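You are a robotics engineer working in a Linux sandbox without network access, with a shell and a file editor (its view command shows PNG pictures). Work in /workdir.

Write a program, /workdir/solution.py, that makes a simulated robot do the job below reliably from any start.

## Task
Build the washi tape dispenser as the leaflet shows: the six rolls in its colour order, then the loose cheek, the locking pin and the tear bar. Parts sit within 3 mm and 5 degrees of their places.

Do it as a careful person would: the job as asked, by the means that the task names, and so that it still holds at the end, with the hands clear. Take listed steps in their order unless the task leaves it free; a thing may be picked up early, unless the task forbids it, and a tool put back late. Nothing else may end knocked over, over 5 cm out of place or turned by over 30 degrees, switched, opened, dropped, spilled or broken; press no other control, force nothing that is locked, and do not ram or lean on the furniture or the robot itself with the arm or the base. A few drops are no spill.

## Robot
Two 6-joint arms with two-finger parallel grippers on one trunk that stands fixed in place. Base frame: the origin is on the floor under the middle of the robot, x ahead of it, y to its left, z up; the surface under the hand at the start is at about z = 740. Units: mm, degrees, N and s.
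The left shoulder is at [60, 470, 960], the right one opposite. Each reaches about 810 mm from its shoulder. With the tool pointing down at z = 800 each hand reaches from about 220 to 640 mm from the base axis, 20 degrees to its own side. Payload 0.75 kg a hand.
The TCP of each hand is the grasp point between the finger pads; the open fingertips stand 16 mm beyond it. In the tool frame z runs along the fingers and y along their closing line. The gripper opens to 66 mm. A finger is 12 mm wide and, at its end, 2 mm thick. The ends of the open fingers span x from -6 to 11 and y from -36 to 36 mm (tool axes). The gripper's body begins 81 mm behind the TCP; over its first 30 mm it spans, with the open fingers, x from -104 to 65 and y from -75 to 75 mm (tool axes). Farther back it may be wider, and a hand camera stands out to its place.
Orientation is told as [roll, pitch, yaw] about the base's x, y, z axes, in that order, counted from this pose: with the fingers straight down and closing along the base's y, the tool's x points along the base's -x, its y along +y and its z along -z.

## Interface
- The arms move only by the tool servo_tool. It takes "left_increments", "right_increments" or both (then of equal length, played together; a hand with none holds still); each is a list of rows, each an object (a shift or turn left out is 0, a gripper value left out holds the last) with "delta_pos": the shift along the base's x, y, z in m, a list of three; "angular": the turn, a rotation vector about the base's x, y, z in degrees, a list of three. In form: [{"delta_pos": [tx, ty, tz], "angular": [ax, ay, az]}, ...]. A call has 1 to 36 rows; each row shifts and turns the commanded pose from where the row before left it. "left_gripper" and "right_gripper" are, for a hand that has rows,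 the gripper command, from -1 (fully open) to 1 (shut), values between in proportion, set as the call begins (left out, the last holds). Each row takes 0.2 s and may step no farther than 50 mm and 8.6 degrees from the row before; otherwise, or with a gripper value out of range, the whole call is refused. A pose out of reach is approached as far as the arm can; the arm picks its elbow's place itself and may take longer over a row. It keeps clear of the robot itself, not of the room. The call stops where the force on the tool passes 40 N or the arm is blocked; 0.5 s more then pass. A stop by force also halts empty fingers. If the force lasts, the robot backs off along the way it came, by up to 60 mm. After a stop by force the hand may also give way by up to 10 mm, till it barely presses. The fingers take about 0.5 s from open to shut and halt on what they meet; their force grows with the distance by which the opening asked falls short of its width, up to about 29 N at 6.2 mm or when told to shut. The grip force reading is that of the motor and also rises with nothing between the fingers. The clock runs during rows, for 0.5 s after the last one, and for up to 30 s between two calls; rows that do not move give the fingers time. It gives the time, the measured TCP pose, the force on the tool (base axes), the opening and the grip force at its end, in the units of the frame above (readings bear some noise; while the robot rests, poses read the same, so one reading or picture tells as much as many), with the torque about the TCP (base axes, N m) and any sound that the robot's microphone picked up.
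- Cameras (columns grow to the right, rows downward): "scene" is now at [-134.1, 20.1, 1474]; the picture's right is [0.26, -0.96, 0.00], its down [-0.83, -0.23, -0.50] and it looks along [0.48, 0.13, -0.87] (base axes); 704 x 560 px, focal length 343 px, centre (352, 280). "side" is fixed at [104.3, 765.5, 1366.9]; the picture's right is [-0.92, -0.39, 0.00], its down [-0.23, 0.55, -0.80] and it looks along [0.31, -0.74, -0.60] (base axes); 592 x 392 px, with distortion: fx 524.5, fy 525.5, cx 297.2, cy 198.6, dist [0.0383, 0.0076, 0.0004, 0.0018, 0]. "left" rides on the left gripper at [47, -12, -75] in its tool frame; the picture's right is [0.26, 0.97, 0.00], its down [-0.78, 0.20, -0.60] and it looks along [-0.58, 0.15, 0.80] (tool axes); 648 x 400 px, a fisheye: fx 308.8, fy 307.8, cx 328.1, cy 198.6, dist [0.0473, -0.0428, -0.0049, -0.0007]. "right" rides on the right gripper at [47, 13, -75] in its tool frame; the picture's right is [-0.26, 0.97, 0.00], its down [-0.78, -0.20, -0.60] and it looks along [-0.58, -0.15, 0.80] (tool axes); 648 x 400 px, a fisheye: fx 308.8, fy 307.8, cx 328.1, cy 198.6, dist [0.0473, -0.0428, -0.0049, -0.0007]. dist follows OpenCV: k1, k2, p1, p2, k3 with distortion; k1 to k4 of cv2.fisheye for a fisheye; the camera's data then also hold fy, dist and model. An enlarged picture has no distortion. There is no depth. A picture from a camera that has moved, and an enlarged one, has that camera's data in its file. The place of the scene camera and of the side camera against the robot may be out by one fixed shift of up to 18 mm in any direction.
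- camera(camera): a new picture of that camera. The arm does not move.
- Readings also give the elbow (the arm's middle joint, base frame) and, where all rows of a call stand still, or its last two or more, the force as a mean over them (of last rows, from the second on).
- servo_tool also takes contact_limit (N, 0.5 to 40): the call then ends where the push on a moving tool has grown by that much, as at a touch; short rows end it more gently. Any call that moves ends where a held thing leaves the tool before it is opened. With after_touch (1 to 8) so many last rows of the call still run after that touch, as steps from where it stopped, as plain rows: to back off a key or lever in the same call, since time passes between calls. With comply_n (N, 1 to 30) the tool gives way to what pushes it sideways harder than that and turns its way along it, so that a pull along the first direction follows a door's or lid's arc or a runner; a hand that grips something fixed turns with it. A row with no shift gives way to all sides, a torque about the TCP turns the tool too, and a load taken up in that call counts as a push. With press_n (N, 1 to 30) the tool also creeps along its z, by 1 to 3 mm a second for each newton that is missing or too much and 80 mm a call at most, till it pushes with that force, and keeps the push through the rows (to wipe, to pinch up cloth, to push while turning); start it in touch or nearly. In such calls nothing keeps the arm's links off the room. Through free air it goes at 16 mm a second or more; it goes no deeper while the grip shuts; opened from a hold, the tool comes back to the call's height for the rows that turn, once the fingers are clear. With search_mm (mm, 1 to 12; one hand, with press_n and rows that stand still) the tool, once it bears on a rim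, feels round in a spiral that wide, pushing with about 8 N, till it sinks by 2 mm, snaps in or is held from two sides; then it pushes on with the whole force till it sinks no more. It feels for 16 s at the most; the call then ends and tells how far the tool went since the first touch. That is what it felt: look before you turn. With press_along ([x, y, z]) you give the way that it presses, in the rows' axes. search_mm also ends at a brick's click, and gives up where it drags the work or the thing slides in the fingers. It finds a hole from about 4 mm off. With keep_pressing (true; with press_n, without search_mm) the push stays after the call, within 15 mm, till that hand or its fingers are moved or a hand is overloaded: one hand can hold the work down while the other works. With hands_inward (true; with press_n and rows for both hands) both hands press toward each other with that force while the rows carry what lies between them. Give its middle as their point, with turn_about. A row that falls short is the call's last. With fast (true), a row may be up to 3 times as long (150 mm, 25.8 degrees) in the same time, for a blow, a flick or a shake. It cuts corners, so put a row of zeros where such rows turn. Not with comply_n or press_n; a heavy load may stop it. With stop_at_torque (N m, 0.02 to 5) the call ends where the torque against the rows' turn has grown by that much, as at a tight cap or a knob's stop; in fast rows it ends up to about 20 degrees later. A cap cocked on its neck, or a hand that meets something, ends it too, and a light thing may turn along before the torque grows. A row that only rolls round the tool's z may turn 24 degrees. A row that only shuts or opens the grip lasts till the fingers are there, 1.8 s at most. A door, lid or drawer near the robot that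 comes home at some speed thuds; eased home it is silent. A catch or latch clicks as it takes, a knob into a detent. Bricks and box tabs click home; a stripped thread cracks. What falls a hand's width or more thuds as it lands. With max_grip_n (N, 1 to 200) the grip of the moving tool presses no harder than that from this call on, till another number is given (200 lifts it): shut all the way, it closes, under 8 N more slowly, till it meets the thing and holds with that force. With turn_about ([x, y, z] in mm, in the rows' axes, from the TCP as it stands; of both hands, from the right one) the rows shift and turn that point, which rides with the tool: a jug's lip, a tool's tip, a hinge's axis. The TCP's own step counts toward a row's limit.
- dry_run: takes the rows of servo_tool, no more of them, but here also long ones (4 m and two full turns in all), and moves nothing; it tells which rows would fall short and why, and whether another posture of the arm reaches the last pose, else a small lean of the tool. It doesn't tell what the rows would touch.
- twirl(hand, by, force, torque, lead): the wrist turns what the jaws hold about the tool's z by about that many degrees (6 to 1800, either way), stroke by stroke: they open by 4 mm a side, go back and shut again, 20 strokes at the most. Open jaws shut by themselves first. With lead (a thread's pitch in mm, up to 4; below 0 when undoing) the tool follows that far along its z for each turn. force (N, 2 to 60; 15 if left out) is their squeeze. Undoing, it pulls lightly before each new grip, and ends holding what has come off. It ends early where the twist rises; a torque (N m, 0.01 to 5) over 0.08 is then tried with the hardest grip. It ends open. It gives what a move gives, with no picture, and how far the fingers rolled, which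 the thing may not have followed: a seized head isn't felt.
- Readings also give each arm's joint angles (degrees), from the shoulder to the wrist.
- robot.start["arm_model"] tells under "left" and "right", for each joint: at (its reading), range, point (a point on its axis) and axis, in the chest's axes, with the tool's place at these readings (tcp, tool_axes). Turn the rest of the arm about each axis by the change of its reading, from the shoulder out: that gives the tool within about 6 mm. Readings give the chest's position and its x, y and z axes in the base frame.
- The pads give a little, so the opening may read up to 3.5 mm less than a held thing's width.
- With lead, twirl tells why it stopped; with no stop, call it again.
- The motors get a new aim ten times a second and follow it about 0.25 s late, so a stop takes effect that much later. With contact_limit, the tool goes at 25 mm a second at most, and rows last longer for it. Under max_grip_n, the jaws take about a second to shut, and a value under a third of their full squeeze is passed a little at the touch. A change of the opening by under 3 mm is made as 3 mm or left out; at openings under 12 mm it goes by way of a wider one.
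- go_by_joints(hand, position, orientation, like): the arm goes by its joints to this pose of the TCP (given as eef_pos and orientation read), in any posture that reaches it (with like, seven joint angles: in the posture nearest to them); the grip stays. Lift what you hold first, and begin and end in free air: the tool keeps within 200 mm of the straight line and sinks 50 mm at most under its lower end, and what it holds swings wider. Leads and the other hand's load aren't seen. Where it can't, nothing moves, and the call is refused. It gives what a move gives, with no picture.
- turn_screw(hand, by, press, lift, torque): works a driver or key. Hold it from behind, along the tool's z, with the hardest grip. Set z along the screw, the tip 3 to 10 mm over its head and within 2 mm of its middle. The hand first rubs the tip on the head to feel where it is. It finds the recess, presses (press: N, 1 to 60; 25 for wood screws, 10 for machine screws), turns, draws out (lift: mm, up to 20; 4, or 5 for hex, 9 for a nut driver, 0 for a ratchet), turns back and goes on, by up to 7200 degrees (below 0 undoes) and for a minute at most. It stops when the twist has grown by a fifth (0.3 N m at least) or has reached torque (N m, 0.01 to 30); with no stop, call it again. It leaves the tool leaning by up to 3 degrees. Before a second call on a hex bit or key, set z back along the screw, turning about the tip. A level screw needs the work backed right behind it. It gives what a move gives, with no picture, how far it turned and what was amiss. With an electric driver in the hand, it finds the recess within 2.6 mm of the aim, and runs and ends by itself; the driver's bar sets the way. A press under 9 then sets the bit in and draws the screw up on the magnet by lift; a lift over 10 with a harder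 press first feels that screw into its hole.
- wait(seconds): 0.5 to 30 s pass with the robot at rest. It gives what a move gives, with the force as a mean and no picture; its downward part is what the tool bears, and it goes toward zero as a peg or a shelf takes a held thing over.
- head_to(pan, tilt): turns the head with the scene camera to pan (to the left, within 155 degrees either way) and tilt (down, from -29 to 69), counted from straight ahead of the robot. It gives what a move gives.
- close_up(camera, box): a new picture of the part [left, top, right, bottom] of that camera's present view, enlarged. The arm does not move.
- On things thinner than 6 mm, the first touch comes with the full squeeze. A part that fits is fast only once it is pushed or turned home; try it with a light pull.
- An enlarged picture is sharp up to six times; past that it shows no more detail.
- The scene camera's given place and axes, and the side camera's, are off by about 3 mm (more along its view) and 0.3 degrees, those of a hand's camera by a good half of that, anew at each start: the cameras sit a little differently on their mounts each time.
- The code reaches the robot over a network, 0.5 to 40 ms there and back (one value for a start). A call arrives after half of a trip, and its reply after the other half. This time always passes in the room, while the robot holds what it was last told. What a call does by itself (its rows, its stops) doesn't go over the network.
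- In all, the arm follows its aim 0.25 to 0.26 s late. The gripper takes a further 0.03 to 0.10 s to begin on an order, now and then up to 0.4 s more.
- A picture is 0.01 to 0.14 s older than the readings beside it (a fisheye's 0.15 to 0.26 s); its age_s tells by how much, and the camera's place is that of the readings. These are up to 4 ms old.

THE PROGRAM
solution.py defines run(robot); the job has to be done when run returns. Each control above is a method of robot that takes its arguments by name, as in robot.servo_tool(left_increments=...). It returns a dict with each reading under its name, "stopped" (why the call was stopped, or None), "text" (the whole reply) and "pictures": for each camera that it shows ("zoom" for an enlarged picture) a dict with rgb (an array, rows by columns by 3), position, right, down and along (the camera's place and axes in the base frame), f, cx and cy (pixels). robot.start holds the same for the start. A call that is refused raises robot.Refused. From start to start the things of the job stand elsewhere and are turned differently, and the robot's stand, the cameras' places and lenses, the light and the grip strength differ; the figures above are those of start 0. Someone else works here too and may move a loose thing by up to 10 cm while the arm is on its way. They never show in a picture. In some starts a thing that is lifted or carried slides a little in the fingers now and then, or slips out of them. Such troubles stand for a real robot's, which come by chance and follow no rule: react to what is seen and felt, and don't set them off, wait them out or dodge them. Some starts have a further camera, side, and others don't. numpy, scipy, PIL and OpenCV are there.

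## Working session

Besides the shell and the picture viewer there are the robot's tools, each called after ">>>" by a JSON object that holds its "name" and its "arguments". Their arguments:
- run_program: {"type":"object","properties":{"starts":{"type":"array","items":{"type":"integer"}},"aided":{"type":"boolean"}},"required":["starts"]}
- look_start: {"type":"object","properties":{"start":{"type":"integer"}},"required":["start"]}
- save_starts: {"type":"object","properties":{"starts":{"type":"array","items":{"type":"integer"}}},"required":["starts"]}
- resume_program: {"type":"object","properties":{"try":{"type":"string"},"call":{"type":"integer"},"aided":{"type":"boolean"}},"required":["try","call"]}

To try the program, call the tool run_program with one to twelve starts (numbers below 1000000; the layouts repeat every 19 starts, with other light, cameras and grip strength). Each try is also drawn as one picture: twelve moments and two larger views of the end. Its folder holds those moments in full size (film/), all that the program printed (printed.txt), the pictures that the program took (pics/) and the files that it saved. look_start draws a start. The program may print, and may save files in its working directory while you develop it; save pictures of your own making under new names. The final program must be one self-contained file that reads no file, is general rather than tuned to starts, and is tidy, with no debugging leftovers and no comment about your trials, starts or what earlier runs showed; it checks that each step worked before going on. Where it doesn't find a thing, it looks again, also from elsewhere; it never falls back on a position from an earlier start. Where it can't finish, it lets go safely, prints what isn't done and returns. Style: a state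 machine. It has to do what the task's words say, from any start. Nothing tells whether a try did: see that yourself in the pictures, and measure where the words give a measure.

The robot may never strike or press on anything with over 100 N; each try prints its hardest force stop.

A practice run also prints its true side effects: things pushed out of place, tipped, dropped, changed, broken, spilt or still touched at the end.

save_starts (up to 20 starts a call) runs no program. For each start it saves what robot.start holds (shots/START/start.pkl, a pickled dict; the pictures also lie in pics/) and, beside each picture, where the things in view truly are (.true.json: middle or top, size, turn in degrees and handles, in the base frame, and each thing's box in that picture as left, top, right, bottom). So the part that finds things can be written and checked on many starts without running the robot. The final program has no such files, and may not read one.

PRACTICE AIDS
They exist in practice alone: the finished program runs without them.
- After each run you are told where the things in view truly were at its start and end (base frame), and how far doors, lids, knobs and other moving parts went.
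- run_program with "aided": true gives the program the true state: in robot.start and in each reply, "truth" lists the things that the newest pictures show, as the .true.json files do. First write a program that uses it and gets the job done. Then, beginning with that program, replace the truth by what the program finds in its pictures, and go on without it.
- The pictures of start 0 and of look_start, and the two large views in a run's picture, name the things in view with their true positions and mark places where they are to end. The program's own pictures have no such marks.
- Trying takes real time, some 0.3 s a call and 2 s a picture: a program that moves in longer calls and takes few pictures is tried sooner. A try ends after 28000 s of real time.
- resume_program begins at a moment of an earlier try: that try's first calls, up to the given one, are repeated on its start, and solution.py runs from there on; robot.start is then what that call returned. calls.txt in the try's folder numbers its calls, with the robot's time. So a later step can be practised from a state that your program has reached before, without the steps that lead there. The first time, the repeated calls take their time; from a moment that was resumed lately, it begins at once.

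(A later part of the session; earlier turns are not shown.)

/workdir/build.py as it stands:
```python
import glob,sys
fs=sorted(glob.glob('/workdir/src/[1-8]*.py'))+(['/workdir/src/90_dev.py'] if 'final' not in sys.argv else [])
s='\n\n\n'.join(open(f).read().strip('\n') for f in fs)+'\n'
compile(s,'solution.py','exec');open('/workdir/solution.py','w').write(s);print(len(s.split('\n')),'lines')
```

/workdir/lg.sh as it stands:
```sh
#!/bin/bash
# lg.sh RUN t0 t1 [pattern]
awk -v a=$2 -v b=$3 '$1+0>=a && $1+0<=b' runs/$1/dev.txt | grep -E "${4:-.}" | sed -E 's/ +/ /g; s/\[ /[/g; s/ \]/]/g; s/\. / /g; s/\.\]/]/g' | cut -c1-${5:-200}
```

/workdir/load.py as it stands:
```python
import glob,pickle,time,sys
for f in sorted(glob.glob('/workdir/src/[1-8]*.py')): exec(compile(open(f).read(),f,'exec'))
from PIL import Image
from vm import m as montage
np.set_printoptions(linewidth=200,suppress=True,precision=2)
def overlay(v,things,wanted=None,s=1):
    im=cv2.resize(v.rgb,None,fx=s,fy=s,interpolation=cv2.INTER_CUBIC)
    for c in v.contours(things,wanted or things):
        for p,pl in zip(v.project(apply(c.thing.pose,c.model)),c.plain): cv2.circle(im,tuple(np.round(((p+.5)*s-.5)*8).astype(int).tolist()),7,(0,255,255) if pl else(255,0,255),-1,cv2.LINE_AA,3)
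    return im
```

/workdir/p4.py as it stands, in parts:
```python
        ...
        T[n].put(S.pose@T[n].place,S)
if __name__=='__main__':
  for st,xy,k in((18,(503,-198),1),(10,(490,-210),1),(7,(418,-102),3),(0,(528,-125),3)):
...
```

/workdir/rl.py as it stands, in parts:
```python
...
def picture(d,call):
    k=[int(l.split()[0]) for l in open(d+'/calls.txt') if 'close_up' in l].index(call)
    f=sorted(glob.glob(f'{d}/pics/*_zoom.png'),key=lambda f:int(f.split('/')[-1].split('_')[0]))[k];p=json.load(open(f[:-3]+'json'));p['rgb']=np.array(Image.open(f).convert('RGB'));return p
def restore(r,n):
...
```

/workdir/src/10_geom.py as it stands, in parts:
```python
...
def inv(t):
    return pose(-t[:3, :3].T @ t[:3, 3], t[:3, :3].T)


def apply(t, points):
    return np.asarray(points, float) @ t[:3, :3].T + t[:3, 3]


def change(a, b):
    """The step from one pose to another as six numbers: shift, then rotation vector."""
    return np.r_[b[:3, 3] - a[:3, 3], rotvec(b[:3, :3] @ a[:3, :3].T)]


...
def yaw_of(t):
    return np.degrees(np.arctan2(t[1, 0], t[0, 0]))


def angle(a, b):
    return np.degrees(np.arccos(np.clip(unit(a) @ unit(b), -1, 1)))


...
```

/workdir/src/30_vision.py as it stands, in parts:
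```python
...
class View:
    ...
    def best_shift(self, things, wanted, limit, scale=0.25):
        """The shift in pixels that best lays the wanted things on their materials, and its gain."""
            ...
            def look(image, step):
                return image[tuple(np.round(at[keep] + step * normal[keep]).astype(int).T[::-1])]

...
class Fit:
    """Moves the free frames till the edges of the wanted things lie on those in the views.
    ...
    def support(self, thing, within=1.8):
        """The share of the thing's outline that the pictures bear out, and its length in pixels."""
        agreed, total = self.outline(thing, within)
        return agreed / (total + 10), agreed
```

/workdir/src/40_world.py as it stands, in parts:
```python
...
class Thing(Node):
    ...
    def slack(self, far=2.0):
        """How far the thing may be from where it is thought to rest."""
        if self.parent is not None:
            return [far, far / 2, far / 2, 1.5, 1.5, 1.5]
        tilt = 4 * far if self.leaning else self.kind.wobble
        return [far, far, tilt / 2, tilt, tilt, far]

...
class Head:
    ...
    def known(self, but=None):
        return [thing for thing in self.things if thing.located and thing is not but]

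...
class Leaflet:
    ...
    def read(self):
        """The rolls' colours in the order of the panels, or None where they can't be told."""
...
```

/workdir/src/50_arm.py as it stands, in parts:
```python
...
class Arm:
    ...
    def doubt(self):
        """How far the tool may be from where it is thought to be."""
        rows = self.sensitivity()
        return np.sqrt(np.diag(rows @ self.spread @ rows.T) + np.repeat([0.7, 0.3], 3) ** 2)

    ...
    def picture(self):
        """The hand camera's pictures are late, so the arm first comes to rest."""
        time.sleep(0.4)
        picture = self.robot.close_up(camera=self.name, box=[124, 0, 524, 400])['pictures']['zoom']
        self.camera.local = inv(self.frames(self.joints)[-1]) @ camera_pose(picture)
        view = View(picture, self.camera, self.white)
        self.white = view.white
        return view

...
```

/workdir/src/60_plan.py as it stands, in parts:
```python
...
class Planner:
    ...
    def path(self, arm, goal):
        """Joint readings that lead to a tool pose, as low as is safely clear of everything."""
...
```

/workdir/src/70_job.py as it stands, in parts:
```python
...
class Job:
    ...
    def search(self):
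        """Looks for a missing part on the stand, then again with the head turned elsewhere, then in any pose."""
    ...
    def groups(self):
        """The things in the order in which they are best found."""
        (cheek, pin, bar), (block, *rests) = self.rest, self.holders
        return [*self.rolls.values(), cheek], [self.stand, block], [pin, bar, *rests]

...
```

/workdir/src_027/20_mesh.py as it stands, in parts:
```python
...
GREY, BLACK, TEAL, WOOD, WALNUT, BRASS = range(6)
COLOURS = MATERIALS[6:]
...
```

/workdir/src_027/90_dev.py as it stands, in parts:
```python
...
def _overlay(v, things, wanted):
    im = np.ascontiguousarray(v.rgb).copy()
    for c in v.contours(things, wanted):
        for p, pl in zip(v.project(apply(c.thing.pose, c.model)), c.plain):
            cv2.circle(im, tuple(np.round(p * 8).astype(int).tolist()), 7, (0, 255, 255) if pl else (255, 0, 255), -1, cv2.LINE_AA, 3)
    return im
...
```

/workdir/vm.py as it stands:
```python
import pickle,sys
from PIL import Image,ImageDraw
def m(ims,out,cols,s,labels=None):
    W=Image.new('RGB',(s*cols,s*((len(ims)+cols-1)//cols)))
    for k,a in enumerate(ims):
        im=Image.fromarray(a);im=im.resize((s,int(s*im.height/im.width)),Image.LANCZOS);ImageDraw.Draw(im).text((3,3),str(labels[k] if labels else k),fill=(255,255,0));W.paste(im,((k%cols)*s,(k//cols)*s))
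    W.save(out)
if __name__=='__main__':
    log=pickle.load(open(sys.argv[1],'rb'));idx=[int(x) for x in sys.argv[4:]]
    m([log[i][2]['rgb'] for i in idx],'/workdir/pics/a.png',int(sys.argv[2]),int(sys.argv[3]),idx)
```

View /workdir/pics/b.png

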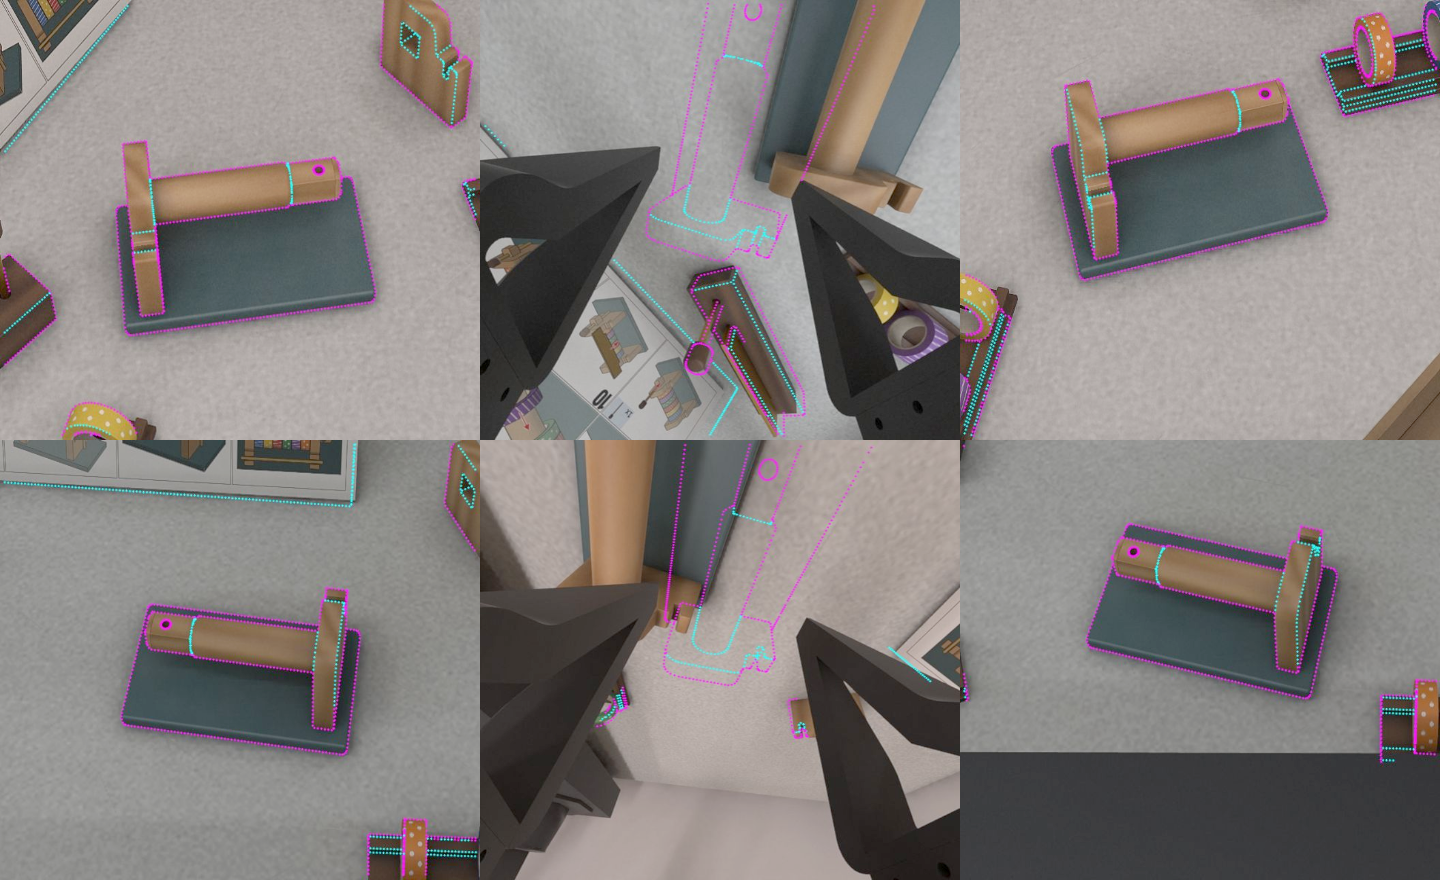

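```bash
cd /workdir && ./lg.sh 028_start140 900 1005 "look|TROUB|plan|inspect|==|feel" 230; python3 - <<'E'
import cv2,numpy as np,glob
fs=[sorted(glob.glob('runs/028_start140/o%03d_*.jpg'%(n)))[k] for k in (0,1) for n in (84,88,92)]
a=[cv2.resize(cv2.imread(f),(480,440)) for f in fs]
a=[np.uint8(255*(i/255.)**0.7) for i in a]
cv2.imwrite('pics/b.png',np.vstack([np.hstack(a[:3]),np.hstack(a[3:])]))
E
```

```text
 906.6 feel False 6 [-0.1 -0.8 2.1 -0.3 -0.2 0] F [-1.0, -0.6, -1.0]
 906.6 look 79 c605 | sta 0.89/2006 | pin 0.71/266 || grip [-0.3 -0.9 -0.2 0 0.1 -0] tool [0 -0.2 -0.2 -0 0 -0] at [55 6.8 71.2] [0 0.5 70.1] w 12.2
 917.9 feel True 4 [-0.4 -0.6 1 -0.2 -0.1 0.2] F [-0.3, -1.4, 7.7]
 917.9 look 80 c611 | sta 0.89/1973 | pin 0.63/268 || grip [-0.3 0.3 0 0 -1.3 -0] tool [-0 -0.1 -0.1 -0 -0 0] at [55.2 9.7 70.1] [0.8 -0.9 70.2] w 11.9
 925.7 feel True 1 [-0.6 0.1 0.5 0.3 0.1 0.1] F [3.5, -6.5, 0.8]
 925.7 look 81 c614 | sta 0.90/2003 | pin 0.63/260 || grip [-2.5 1 3.3 0 2 -0.1] tool [0.2 0.2 -0.3 0 -0.1 0] at [55.1 7.2 66.3] [-1.4 1.5 70.2] w 11.6
 936.6 feel True 3 [-0 -0.3 0.7 -0 0.1 0.1] F [2.5, -2.9, -0.8]
 936.6 look 82 c619 | sta 0.90/2006 | pin 0.55/237 || grip [-0 0.5 0.2 -0 -0.8 -0] tool [-0.4 0 0.1 0.1 -0 0] at [55.4 9 69.6] [0.5 -0.8 70.1] w 11.6
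 945.6 feel True 2 [0 -0.1 -0.7 0.1 0.1 -0.1] F [3.3, -6.6, -0.7]
 945.6 look 83 c623 | sta 0.89/2020 | pin 0.77/350 || grip [3.5 -1.5 -7.3 0.4 0.1 -0.8] tool [0.1 -0 -0.1 -0.1 0.1 -0.1] at [57.1 2 81.9] [-0.3 -0.4 70.6] w 11.6
 955.1 feel True 2 [-0.1 0.8 -0.8 0.1 0.1 0.1] F [3.0, -3.2, 0.3]
 955.1 look 84 c627 | sta 0.88/2002 | pin 0.75/255 || grip [0.1 0.3 -0.1 0 0.1 -0.1] tool [-0 0.1 -0.4 -0 0 -0.1] at [57.3 7.1 74.9] [-0.1 -0 70.2] w 11.6
 968.5 feel False 6 [-1 -1.2 3.5 -0.5 -0 -0] F [2.6, -3.4, 3.6]
 968.5 look 85 c635 | sta 0.89/1990 | pin 0.73/257 || grip [-0.2 -0.3 0.3 -0 -1.6 0] tool [-0.1 -0.2 -0.3 -0 -0.1 0.1] at [55 10.6 72.1] [1.1 -0.9 69.9] w 11.6
 981.3 feel False 5 [-0.1 -1.1 2.8 -0.5 -0.1 -0.1] F [1.9, -3.1, 3.2]
 981.3 look 86 c642 | sta 0.90/2010 | pin 0.74/251 || grip [1.1 0.3 -1 0.1 -3.2 -0.1] tool [-0.1 -0.1 -0.4 0.1 0 -0] at [55.2 11.2 72.5] [2 -2.5 69.9] w 11.6
 991.8 feel True 3 [-0.2 0.4 -0.6 0.1 0.1 -0.1] F [-1.1, 1.0, -2.1]
 991.8 look 87 c647 | sta 0.90/2015 | pin 0.63/215 || grip [-0 0.6 0.2 -0 -0.6 -0] tool [0.2 0 -0.3 0.1 -0.1 -0] at [55.9 8.2 67.9] [0.2 -0.8 69.9] w 11.6
1002.2 feel True 3 [0.3 -0.1 0.8 -0.2 -0.2 0.1] F [2.2, -0.2, 2.5]
1002.2 look 88 c652 | sta 0.91/1972 | pin 0.54/134 || grip [0.2 -0.5 -0.1 0 0.7 0] tool [0.2 -0.1 -0.2 -0 0.1 -0] at [54.7 5 56.7] [-0.4 0.9 70.1] w 11.6
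```

View /workdir/pics/b.png

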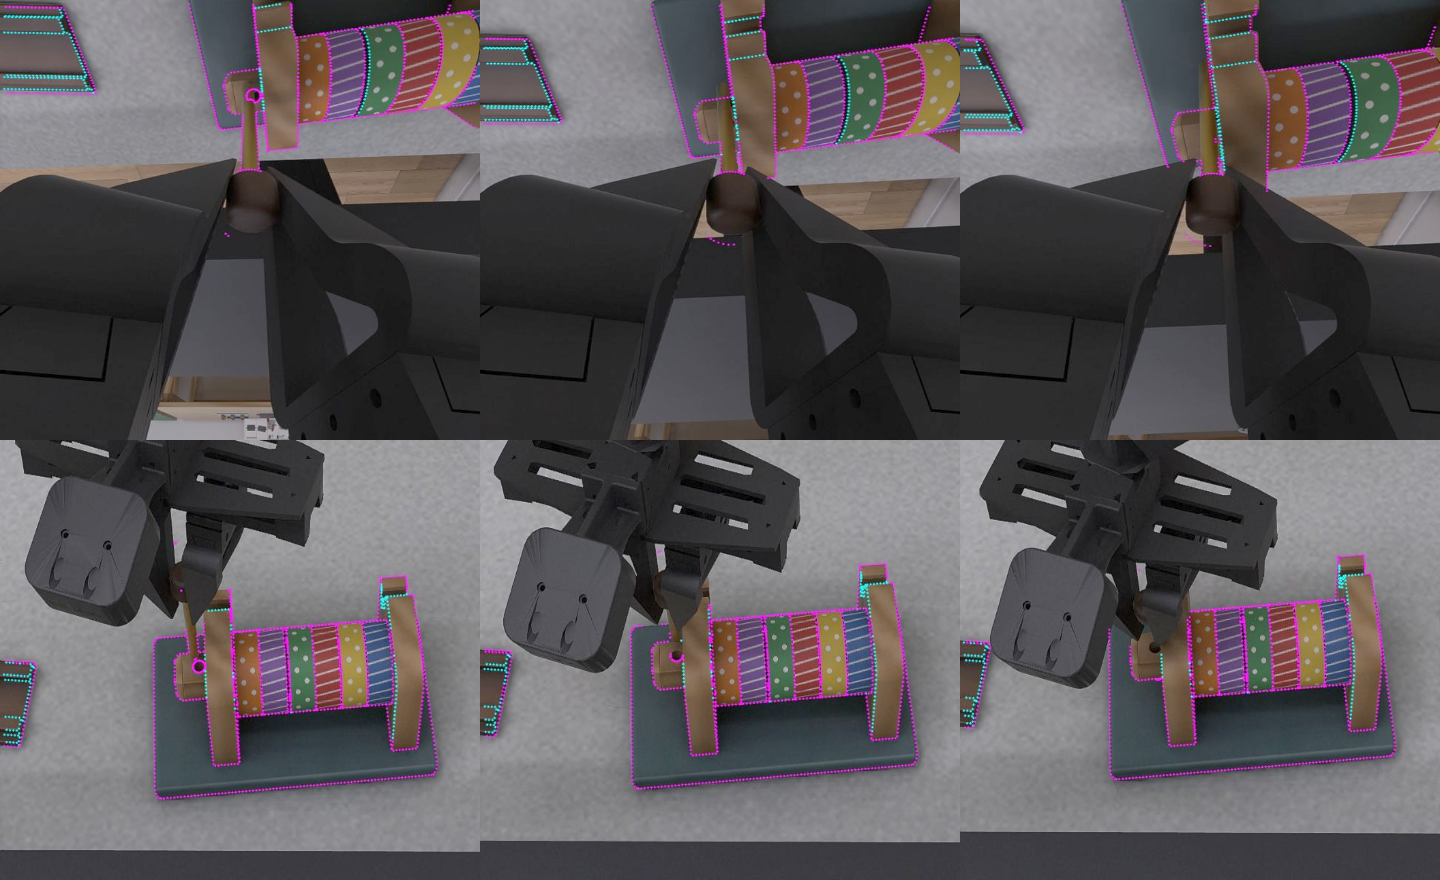

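```bash
cd /workdir && ./lg.sh 028_start140 780 906 "look|TROUB|plan|inspect|==|feel" 230 | tail -32; ls runs/028_start140/ | grep _z | head -5
```

```text
 783.8 feel True 3 [0.6 0.6 -0 -0.2 -0 0.2] F [-5.5, 6.7, 1.5]
 783.8 look 69 c533 | sta 0.84/343 || grip [0.1 0.1 -0.2 -0 0.1 0.1] tool [-0.1 0 -0.3 -0.6 -0.2 -0.1] at [50.6 6.4 56.1] [-0.1 0.8 0] w 15.7
 787.2 feel True 2 [0.3 0.2 -0 -0 -0.3 -0.1] F [-5.1, 8.1, 1.7]
 787.2 look 70 c536 | sta 0.84/502 || grip [-0.1 0.4 -0 0 0.1 0] tool [-0.3 0.6 -0.9 -0.3 -0.2 0.1] at [43.2 7 55.2] [-0.3 0.4 0.1] w 15.7
 787.2 == release cheek call 536
 794.2 feel True 4 [0.3 -0.4 -1.4 -0.1 0 0] F [-0.8, 0.8, -1.7]
 805.8 == choose cheek call 544
 805.8 inspect 71 blue roll [-0.4 -0 0] yellow roll [-0.7 0 -0] red roll [-0.6 -0 0] green roll [-1.3 0 -0] purple roll [-0 0 -0] orange roll [-0.6 -0 0] cheek [-0.3 -0.1 0]
 805.8 == prepare pin call 548
 805.8 plan left 0.4 stand [55.2 7 14] lean 14 14 cpu 0.2
 805.8 == pick pin call 548
 816.9 look 72 c551 | pin 0.64/120 || grip tool [-0.2 3.1 12.6 1 1.5 0.4] w 43.7
 819.8 look 73 c553 | pin 0.56/160 || grip tool [-2.8 1.9 1.4 0.1 0.1 0.4] w 43.7
 831.1 feel True 9 [-0.2 -0 -0.4 0.1 0.1 -0.1] F [-8.6, 4.9, 0.0]
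 839.6 feel True 6 [0.7 0.8 -0.7 0.2 -0.1 0.3] F [-1.8, 1.2, -3.6]
 839.6 == carry pin call 569
 846.3 look 74 c572 | sta 0.89/1984 | pin 0.57/369 || grip [8.7 -2 -4.7 0.4 -3.9 -1] tool [-2 -3.5 -10.4 -0.4 -0.5 -0.5] at [76.5 -0.9 84.9] [0.6 -1.5 69.9] w 12.2
 846.3 == insert pin call 572
 859.0 feel True 5 [0.3 0.4 0.3 0.1 -0.1 -0] F [-3.5, 6.5, -1.9]
 859.0 look 75 c579 | sta 0.90/2016 | pin 0.65/352 || grip [4.9 -0.6 -13.9 0.4 -1.4 -0.8] tool [-0.7 0.5 -1.4 -0.1 0 -0] at [57.4 2.2 87.8] [0.3 -1.5 70.6] w 12.2
 872.1 feel True 5 [0 -0.3 1.1 -0.2 -0.3 -0] F [4.4, -6.3, 0.6]
 872.1 look 76 c586 | sta 0.91/2168 | pin 0.71/396 || grip [0 -0.3 -0.1 0 -0.2 -0.1] tool [-0.1 -0.1 -0.1 -0 -0.2 0] at [80.9 6.8 93.3] [-0.1 0.3 70.1] w 12.2
 884.3 feel True 5 [0.5 -0.5 -0.1 0 0.1 -0] F [-3.4, 5.9, -0.9]
 884.3 look 77 c593 | sta 0.90/2039 | pin 0.77/306 || grip [-4.4 2 -6 -0 -0.4 -0] tool [-0 0.2 -1.4 0.1 0.1 -0.1] at [56.1 11.3 81.2] [0.2 -0.5 69.9] w 12.2
 892.9 feel True 2 [-0.2 0.3 0.5 0.1 -0.1 -0.2] F [-1.3, 3.0, -0.1]
 892.9 look 78 c597 | sta 0.89/2011 | pin 0.73/265 || grip [0.2 0 0.1 0 -0.2 -0] tool [-0.2 -0.2 -0.3 -0 0 -0] at [56.9 7.4 76.1] [-0.1 -0.2 69.8] w 12.2
o074_z.jpg
o075_z.jpg
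o076_z.jpg
o077_z.jpg
o078_z.jpg
```

```bash
cd /workdir && python3 - <<'E'
import cv2,numpy as np,glob
g=lambda n,k:sorted(glob.glob('runs/028_start140/o%03d_*.jpg'%(n)))[k]
fs=[g(72,0),g(73,0),g(74,0),g(74,1),g(76,0),g(76,1)]
a=[cv2.resize(cv2.imread(f),(520,480)) for f in fs]
a=[np.uint8(255*(i/255.)**0.7) for i in a]
cv2.imwrite('pics/b.png',np.vstack([np.hstack(a[:3]),np.hstack(a[3:])]))
E
```

```text
(no output)
```

View /workdir/pics/b.png

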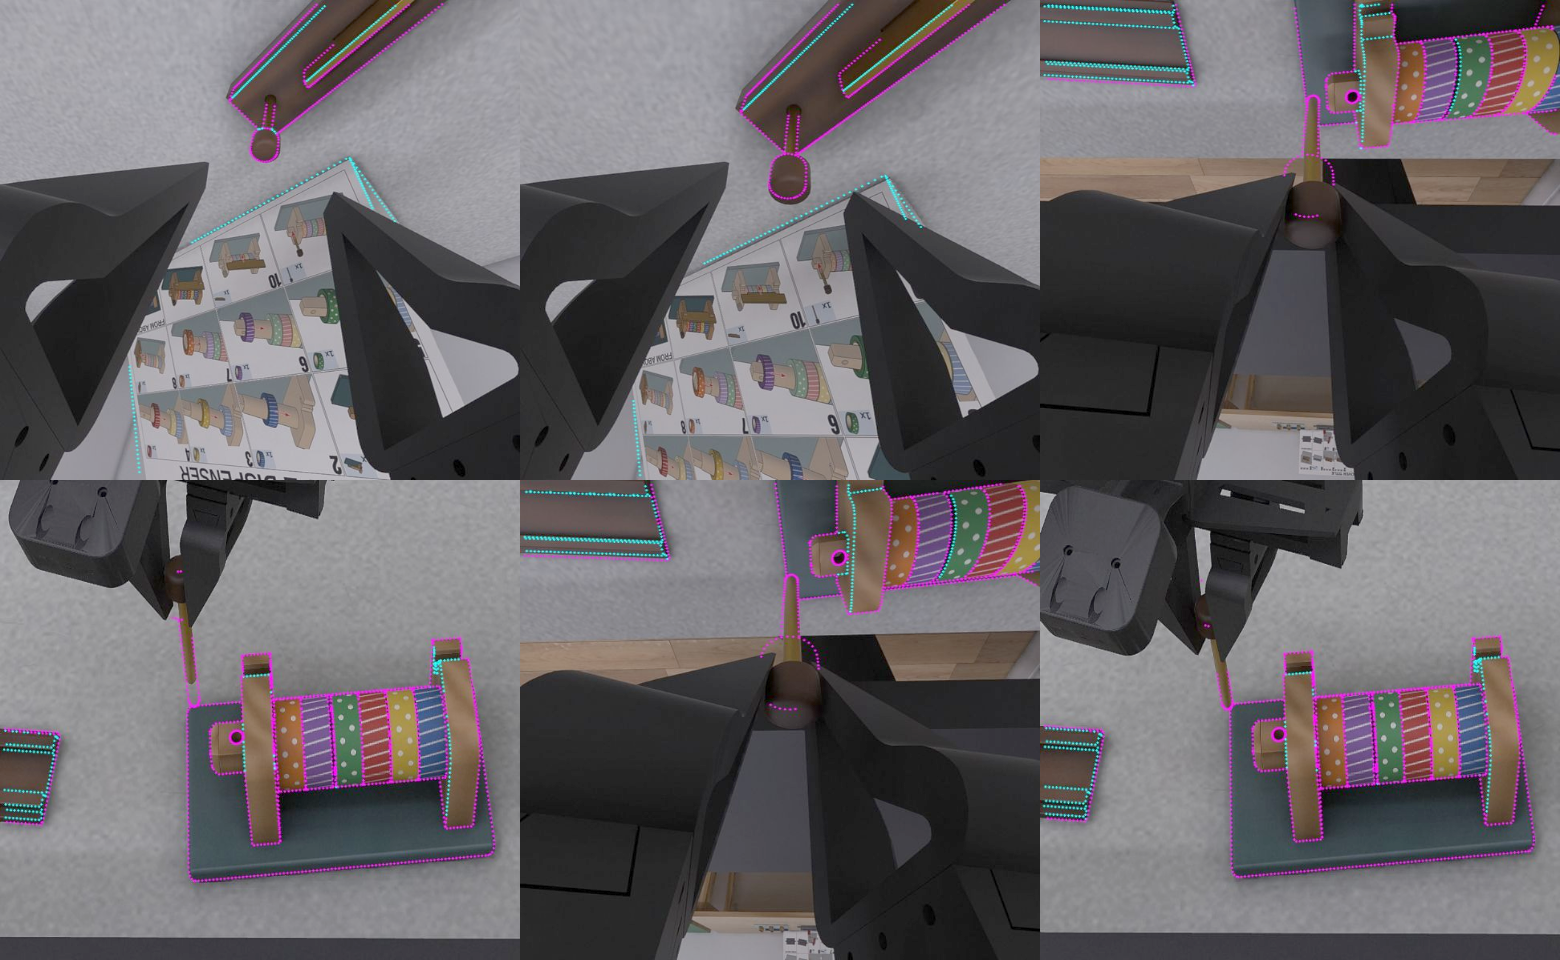

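```bash
cd /workdir && python3 build.py >/dev/null; cat rl.py | head -40; python3 - <<'E'
from load import *
import pickle
L=pickle.load(open('runs/028_start140/looks.pkl','rb'))
names=['stand',*COLOURS,'cheek','pin','bar','block','rest','rest','leaflet','deck']
for l in L:
    if l['n'] in (3,30,60,72,73):
        print(l['n'],l['bias'].round(1))
        for k in (8,9,10):
            p=l['things'][k][0]
            print('  ',names[k],p[:3,3].round(1),round(yaw_of(p),1),round(angle(p[:3,2],(0,0,1)),1))
E
```

```text
exec(open('/workdir/load.py').read())
import json
class Fake:
    Refused=Exception
    def __init__(s,st): s.start=pickle.load(open('/workdir/shots/0/start.pkl','rb'))
    def close_up(s,camera,**k): return {'pictures':{'zoom':s.pic if camera!='scene' else s.scene()}}
def rundir(r): return sorted(glob.glob(f'/workdir/runs/{r}*'))[0]
def picture(d,call):
    k=[int(l.split()[0]) for l in open(d+'/calls.txt') if 'close_up' in l].index(call)
    f=sorted(glob.glob(f'{d}/pics/*_zoom.png'),key=lambda f:int(f.split('/')[-1].split('_')[0]))[k];p=json.load(open(f[:-3]+'json'));p['rgb']=np.array(Image.open(f).convert('RGB'));return p
def restore(r,n):
    d=rundir(r);L=[l for l in pickle.load(open(d+'/looks.pkl','rb')) if l['n']==n][-1]
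    rb=Fake(0);job=Job(rb);rb.pic=picture(d,L['call']);rb.scene=lambda:picture(d,L['call']+1);arm=job.arms[L['arm']=='right'];arm.white=L['white']
    arm.bias,arm.spread,arm.joints,arm.opening=L['bias'].copy(),L['spread'].copy(),L['joints'],L['opening'];arm.grip.local=L['grip'];arm.settled=L.get('settled',L['grip'])
    arm.tool.local=arm.tool_at(arm.joints)
    for f,sd in zip(arm.fingers,(1,-1)): f.local=shift(y=sd*arm.opening/2)
    for t,(loc,par) in zip(job.head.things,L['things']):
        t.local=loc;t.parent={None:None,'stand':job.stand,'grip':arm.grip}[par]
        if par=='grip': arm.held=t
    if 'head' in L:
        h=job.head;h.mount.local,h.camera.local,h.white=L['head'];h.enlarged=lambda pts:View(rb.scene(),h.camera,h.white)
    return job,arm,(job.head.things[L['target']] if L['target'] is not None else None)
3 [0. 0. 0. 0. 0. 0. 0. 0. 0. 0. 0. 0. 0. 0. 0.]
   pin [563.5 154.5 743.9] -9.3 0.2
   bar [566.5 252.8 760.1] -91.0 1.5
   block [565.5 230.2 740. ] 88.1 0.1
30 [ 1.2 -0.5  0.6 -4.7 -2.2  1.5  2.8  3.  -0.9  0.   0.4 -0.6 -0.3  0.  -0.1]
   pin [563.8 154.6 743.8] -9.2 0.3
   bar [566.6 252.8 760.2] -91.0 1.9
   block [565.5 230.1 740. ] 88.2 0.2
60 [-0.1  0.3 -0.2 -0.8  0.5 -3.1  4.4 -0.3  1.4  0.4 -0.5  0.5  0.1  0.2  0.1]
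   pin [564.1 154.6 743.7] -9.2 0.5
   bar [566.6 252.7 760.2] -91.0 1.9
   block [565.4 230.1 740. ] 88.2 0.3
72 [ 1.4 -0.5  0.6 -4.8 -2.2  1.7  1.8  2.9 -1.2 -0.   0.  -0.  -0.  -0.  -0. ]
   pin [564.2 154.7 743.7] -59.1 0.6
   bar [566.6 252.7 760.2] -91.0 1.9
   block [565.4 230.1 740. ] 88.3 0.3
73 [ 1.5 -1.2 -0.3 -4.6 -0.   1.2  2.9  3.3 -0.8  0.5  0.1  1.2  0.5  0.8  0. ]
   pin [564.  153.4 743.8] -59.1 1.4
   bar [566.8 254.2 760.2] -91.7 1.7
   block [565.4 229.3 740. ] 88.6 0.3
```

```bash
cd /workdir && cat load.py; cat > q1.py <<'E'
exec(open('rl.py').read())
job,arm,t=restore('028_start140',72)
print(arm.doubt())
v=arm.picture();things=job.head.known()+arm.fingers
near=[t]+[x for x in job.head.known() if x is not t and x.kind.material!=GREY and np.linalg.norm(x.centre-t.centre)<150]
print([x.name for x in near])
def show():
    return _overlay(v,things,near)
ims=[show()]
free={arm.tool:1.5*arm.doubt(),**{x:x.slack(1.5) for x in near}};st={f:f.local for f in free}
for reaches in ((14,),(14,9),(14,9,5,3),(24,14,9,5,3)):
    for f in st: f.local=st[f]
    fit=Fit([v],things,near,free,reaches);print(reaches,change(st[arm.tool],arm.tool.local),[np.round(fit.support(x),2) for x in near])
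ims.append(show())
for f in st: f.local=st[f]
print(v.best_shift(things,near,50))
k=v.share.argmax(0);pal=np.array([(200,200,200),(0,0,0),(0,128,128),(220,170,100),(100,50,20),(255,200,0),(0,0,255),(255,255,0),(255,0,0),(0,200,0),(150,0,200),(255,128,0)],np.uint8)
ims.append(pal[k])
cv2.imwrite('pics/b.png',np.hstack([cv2.resize(i[:i.shape[0]*6//10,i.shape[1]*3//10:i.shape[1]*9//10],(520,520)) for i in ims])[...,::-1])
E
python3 q1.py
```

```text
import glob,pickle,time,sys
for f in sorted(glob.glob('/workdir/src/[1-8]*.py')): exec(compile(open(f).read(),f,'exec'))
from PIL import Image
from vm import m as montage
np.set_printoptions(linewidth=200,suppress=True,precision=2)
def overlay(v,things,wanted=None,s=1):
    im=cv2.resize(v.rgb,None,fx=s,fy=s,interpolation=cv2.INTER_CUBIC)
    for c in v.contours(things,wanted or things):
        for p,pl in zip(v.project(apply(c.thing.pose,c.model)),c.plain): cv2.circle(im,tuple(np.round(((p+.5)*s-.5)*8).astype(int).tolist()),7,(0,255,255) if pl else(255,0,255),-1,cv2.LINE_AA,3)
    return im
[1.79 2.14 1.75 0.61 0.61 0.62]
['pin', 'tear bar', 'block']Traceback (most recent call last):
  File "/workdir/q1.py", line 9, in <module>
    ims=[show()]
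         ~~~~^^
  File "/workdir/q1.py", line 8, in show
    return _overlay(v,things,near)
           ^^^^^^^^
NameError: name '_overlay' is not defined. Did you mean: 'overlay'?
```

View /workdir/pics/b.png

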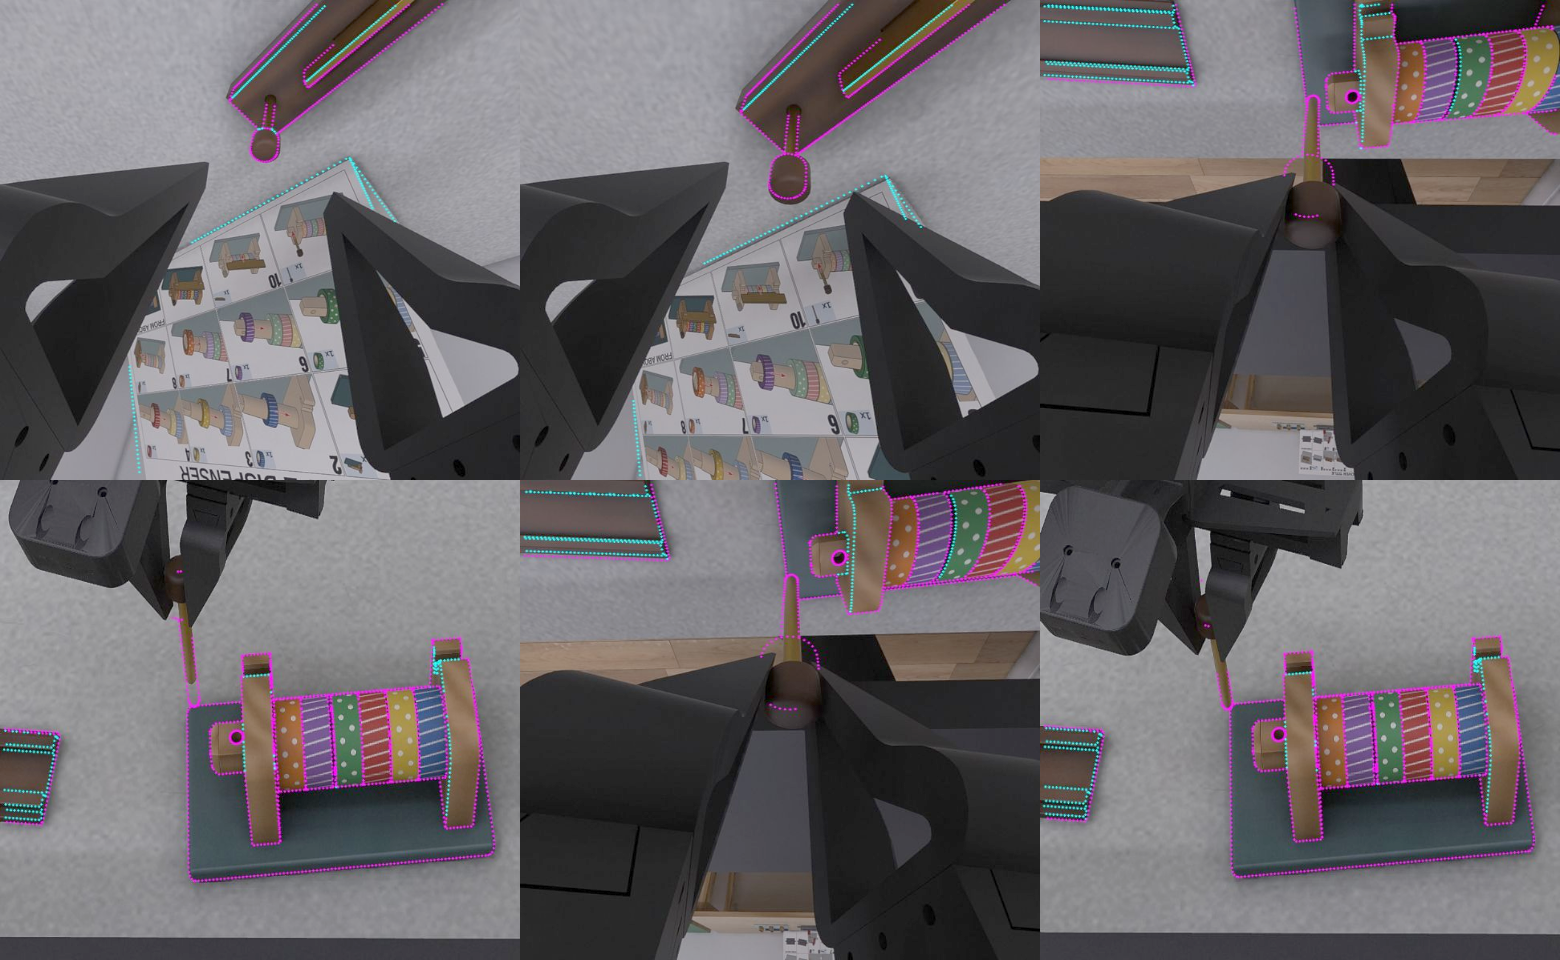

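```bash
cd /workdir && sed -i 's/_overlay/overlay/' q1.py && python3 q1.py
```

```text
[1.79 2.14 1.75 0.61 0.61 0.62]
['pin', 'tear bar', 'block']
(14,) [ 2.04  2.7  12.84  1.1   2.17  0.32] [array([  0.75, 152.5 ]), array([  0.96, 368.45]), array([  0.92, 627.21])]
(14, 9) [-0.52  3.21 14.3   1.08  1.36  0.38] [array([  0.7 , 129.92]), array([  0.96, 342.52]), array([  0.93, 617.82])]
(14, 9, 5, 3) [-0.2   3.09 12.66  0.99  1.53  0.36] [array([  0.64, 120.51]), array([  0.84, 293.2 ]), array([  0.9 , 585.33])]
(24, 14, 9, 5, 3) [-0.2   3.08 12.66  0.99  1.53  0.36] [array([  0.64, 120.51]), array([  0.84, 293.25]), array([  0.9 , 585.34])]
(array([-4.,  0.]), 1205.7305908203125)
```

View /workdir/pics/b.png

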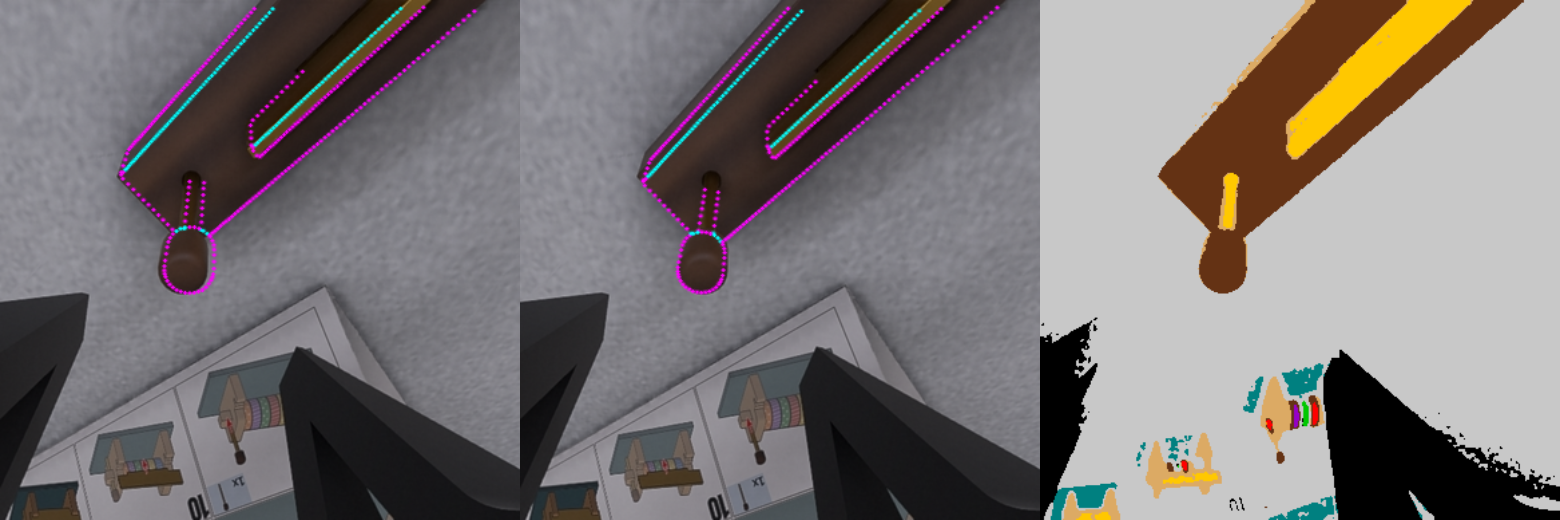

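```bash
cd /workdir && python3 - <<'E'
import glob,re
import numpy as np
rows=[]
for f in sorted(glob.glob('runs/0[12]*/dev.txt')):
    if int(f[5:8])<18: continue
    L=open(f).read().split('\n');st=None;k=0
    for l in L:
        m=re.search(r'== (\w+) (.*) call',l)
        if m: st=m.groups();k=0
        m=re.search(r'look (\d+) c\d+ +\| (\w+) ([\d.]+)/(\d+).* tool \[(.*?)\]',l)
        if m and st and st[0]=='pick':
            t=np.array(m.group(5).split(),float);k+=1
            rows.append((f[5:-8],int(m.group(1)),m.group(2),k,float(m.group(3)),t))
import collections
for kind in ('pin','tea','che','rol'):
    R=[r for r in rows if (r[2]==kind if kind!='rol' else r[2] not in('pin','tea','che','sta'))]
    for k in (1,2):
        T=np.array([r[5] for r in R if r[3]==k]);S=np.array([r[4] for r in R if r[3]==k])
        print(kind,k,len(T),'rms',np.sqrt((T**2).mean(0)).round(1),'mean z',T[:,2].mean().round(1),'share pct',np.percentile(S,[2,10,50]).round(2))
    for r in R:
        if kind in('pin','tea') and (abs(r[5][2])>5 or r[4]<0.68): print('   ',r)
E
```

```text
pin 1 90 rms [3.2 2.1 3.1 0.7 1.1 0.8] mean z 1.6 share pct [0.5  0.78 0.91]
pin 2 90 rms [1.3 0.6 1.6 0.2 0.9 0.2] mean z 0.3 share pct [0.58 0.83 0.92]
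    ('021_start21', 14, 'pin', 1, 0.89, array([ 8.4,  5.6,  6.9, -2.2,  0.3,  2.3]))
    ('021_start26', 24, 'pin', 1, 0.0, array([ 0.5,  5.2, -2.7,  0.2,  0.6,  0.3]))
    ('021_start26', 26, 'pin', 3, 0.43, array([0., 0., 0., 0., 0., 0.]))
    ('021_start28', 20, 'pin', 1, 0.0, array([ 1.6,  1.2,  1. , -0.5,  0.5, -0.1]))
    ('021_start28', 21, 'pin', 2, 0.06, array([-0.2, -0.2,  0.7, -0.3, -0.2,  0.1]))
    ('021_start28', 22, 'pin', 3, 0.36, array([0., 0., 0., 0., 0., 0.]))
    ('021_start31', 19, 'pin', 3, 0.66, array([0., 0., 0., 0., 0., 0.]))
    ('021_start35', 22, 'pin', 1, 0.78, array([ 7.6,  3.2,  5.8, -1. ,  4.9, -0.1]))
    ('022_start45', 78, 'pin', 1, 0.69, array([-0. ,  3.2, 12.5,  1.2,  1.6,  0.4]))
    ('022_start45', 79, 'pin', 2, 0.59, array([-3. ,  2.7,  2.1,  0.1,  0.6,  0.1]))
    ('022_start50', 65, 'pin', 1, 0.87, array([-3.2, -0.1, 10.3,  0. , -1.6,  0.5]))
    ('022_start50', 66, 'pin', 2, 0.93, array([-6.2, -0.3, -5.1,  0. , -4.7, -0.2]))
    ('023_start58', 62, 'pin', 2, 0.69, array([ 0.6,  0.9,  6.9,  1.1, -2.7, -0.9]))
    ('023_start68', 68, 'pin', 1, 0.92, array([ 0.2, -0.5,  5.3,  0.3, -0.4,  0.8]))
    ('023_start72', 65, 'pin', 1, 0.94, array([-1.1,  3.4,  5.4,  1.1, -0.5,  0.1]))
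    ('024_start77', 60, 'pin', 2, 0.65, array([-0.3,  0.5,  7.4,  0.6, -2.2, -0.5]))
    ('026_start112', 51, 'pin', 1, 0.67, array([ 2.7, -0.3, -0.6,  0.2,  1.9, -0. ]))
    ('026_start115', 42, 'pin', 2, 0.66, array([-0.4,  0.9,  6.8,  0.4, -2. , -0.4]))
    ('028_start140', 72, 'pin', 1, 0.64, array([-0.2,  3.1, 12.6,  1. ,  1.5,  0.4]))
    ('028_start140', 73, 'pin', 2, 0.56, array([-2.8,  1.9,  1.4,  0.1,  0.1,  0.4]))
tea 1 43 rms [2.2 1.8 1.7 0.4 0.5 0.2] mean z -0.1 share pct [0.57 0.61 0.91]
tea 2 43 rms [0.8 0.6 0.5 0.2 0.2 0.1] mean z 0.0 share pct [0.52 0.58 0.93]
    ('022_start38', 70, 'tea', 2, 0.67, array([-0. ,  0.4,  0.3, -0.2, -0.1,  0. ]))
    ('022_start38', 74, 'tea', 2, 0.67, array([-0.3,  0.1, -0.2, -0.1, -0. ,  0.1]))
    ('022_start38', 78, 'tea', 2, 0.64, array([-0.4,  0.1,  0.3, -0.1,  0. ,  0. ]))
    ('022_start40', 79, 'tea', 2, 0.61, array([ 0.5, -0. , -0.8, -0.2, -0.2,  0. ]))
    ('022_start41', 85, 'tea', 1, 0.54, array([-1.2,  1.1, -0.7, -0.2,  0.3, -0.1]))
    ('022_start41', 86, 'tea', 2, 0.38, array([0., 0., 0., 0., 0., 0.]))
    ('022_start41', 89, 'tea', 1, 0.61, array([-1.4,  1.4, -1. , -0.3,  0.5,  0.4]))
    ('022_start41', 90, 'tea', 2, 0.61, array([-0.5, -0.3,  0.2,  0.1, -0.2, -0.1]))
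    ('022_start42', 98, 'tea', 1, 0.59, array([ 1. ,  0.2,  0.5, -0.5, -0.1,  0.4]))
    ('022_start42', 99, 'tea', 2, 0.55, array([ 0.7, -0.1,  0.4, -0.1,  0.3,  0.1]))
    ('022_start45', 88, 'tea', 1, 0.6, array([ 0.7, -1.2, -6.3,  0.1,  0.2,  0.2]))
    ('022_start45', 89, 'tea', 2, 0.63, array([ 0.9, -0.2, -0.1, -0. ,  0.1,  0. ]))
    ('022_start50', 74, 'tea', 1, 0.58, array([ 2. , -3.2,  0.1, -0.5,  0.1,  0.2]))
    ('022_start50', 75, 'tea', 2, 0.58, array([ 3. ,  0.2, -0.5, -0.9,  0.4,  0.4]))
    ('022_start52', 91, 'tea', 2, 0.59, array([ 2.3, -1.2,  0.6,  0.1,  0.2,  0. ]))
    ('022_start54', 82, 'tea', 1, 0.61, array([ 0.6, -0.3,  2. , -0.1, -0.5,  0.3]))
    ('022_start54', 83, 'tea', 2, 0.58, array([ 0.7,  0.5,  1.2,  0.1, -0.2,  0.1]))
    ('022_start55', 84, 'tea', 1, 0.63, array([ 0.7,  1. ,  0.8, -0.4,  0.1,  0.1]))
    ('022_start55', 85, 'tea', 2, 0.55, array([ 0.9, -0.7,  1. , -0.2,  0.3,  0.1]))
    ('022_start56', 80, 'tea', 1, 0.63, array([ 1.3,  1.2,  0.2, -0.3,  1.1, -0.1]))
    ('022_start56', 81, 'tea', 2, 0.55, array([-0.4, -0.1, -0.5, -0.1,  0. , -0.1]))
    ('028_start140', 123, 'tea', 1, 0.96, array([ 1.2, -1.3, -5.8, -0.1,  0.1,  0.3]))
che 1 113 rms [1.7 2.5 2.4 0.8 0.6 1.1] mean z -0.4 share pct [0.79 0.87 0.94]
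che 2 113 rms [0.7 0.7 1.7 0.3 0.4 0.2] mean z 0.5 share pct [0.7  0.89 0.94]
rol 1 338 rms [3.6 3.  1.8 1.  1.  1.8] mean z 0.3 share pct [0.77 0.84 0.9 ]
rol 2 338 rms [0.8 0.5 0.5 0.3 0.5 0.1] mean z 0.1 share pct [0.74 0.84 0.88]
```

```bash
cd /workdir && cat > q2.py <<'E'
exec(open('rl.py').read())
import re,os
def cases(kinds,runs=('023','024','026','027','028'),state='pick'):
    out=[]
    for f in sorted(glob.glob('runs/0*/dev.txt')):
        if f[5:8] not in runs or not os.path.isdir(f[:-7]+'pics'): continue
        st=None
        for l in open(f):
            m=re.search(r'== (\w+) (.*) call',l)
            if m: st=m.groups();k=0
            m=re.search(r'look (\d+) c\d+ +\| (\w+) ',l)
            if m and st and st[0]==state and m.group(2) in kinds:
                k+=1;out.append((f[5:-8],int(m.group(1)),k))
    return out
if __name__=='__main__':
    res={}
    for r,n,k in cases(sys.argv[2].split(',')):
        try: job,arm,t=restore(r,n)
        except Exception as e: print('skip',r,n,repr(e));continue
        t0=arm.tool.local;v=arm.picture();things=job.head.known()+arm.fingers
        arm.picture=lambda:v
        ok=True
        try: job.eye.look(arm,t)
        except Trouble: ok=False
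        fit=Fit([v],things,[t],{arm.tool:[1e-3]*6},(3,))
        res[r,n,k]=(ok,change(t0,arm.tool.local),fit.support(t)[0],(inv(arm.tool.pose)@np.r_[apply(t.pose,(0,0,84) if t.name=='pin' else t.middle),1])[:3])
    pickle.dump(res,open(sys.argv[1],'wb'))
    for k in (1,2):
        R=[v for key,v in res.items() if key[2]==k]
        T=np.array([v[1] for v in R]);print(k,len(R),'fail',sum(not v[0] for v in R),'rms',np.sqrt((T**2).mean(0)),'mean z',T[:,2].mean(),'share',np.percentile([v[2] for v in R],[2,10,50]))
E
sed -i 's/        time.sleep(0.4)/        time.sleep(0.4)/' src/50_arm.py; echo 'time.sleep=lambda s:None' >> rl.py; df -h . | tail -1; time python3 q2.py base_pin.pkl pin
```

```text
/dev/vda        252G   10G   72G  13% /
1 71 fail 0 rms [2.34 1.88 2.55 0.44 0.85 0.37] mean z 1.331029281527528 share [0.69 0.81 0.91]
2 71 fail 0 rms [0.8  0.5  1.59 0.25 0.78 0.18] mean z 0.421420672574431 share [0.68 0.86 0.92]
real	1m24.486s
user	1m56.052s
sys	0m0.858s
```

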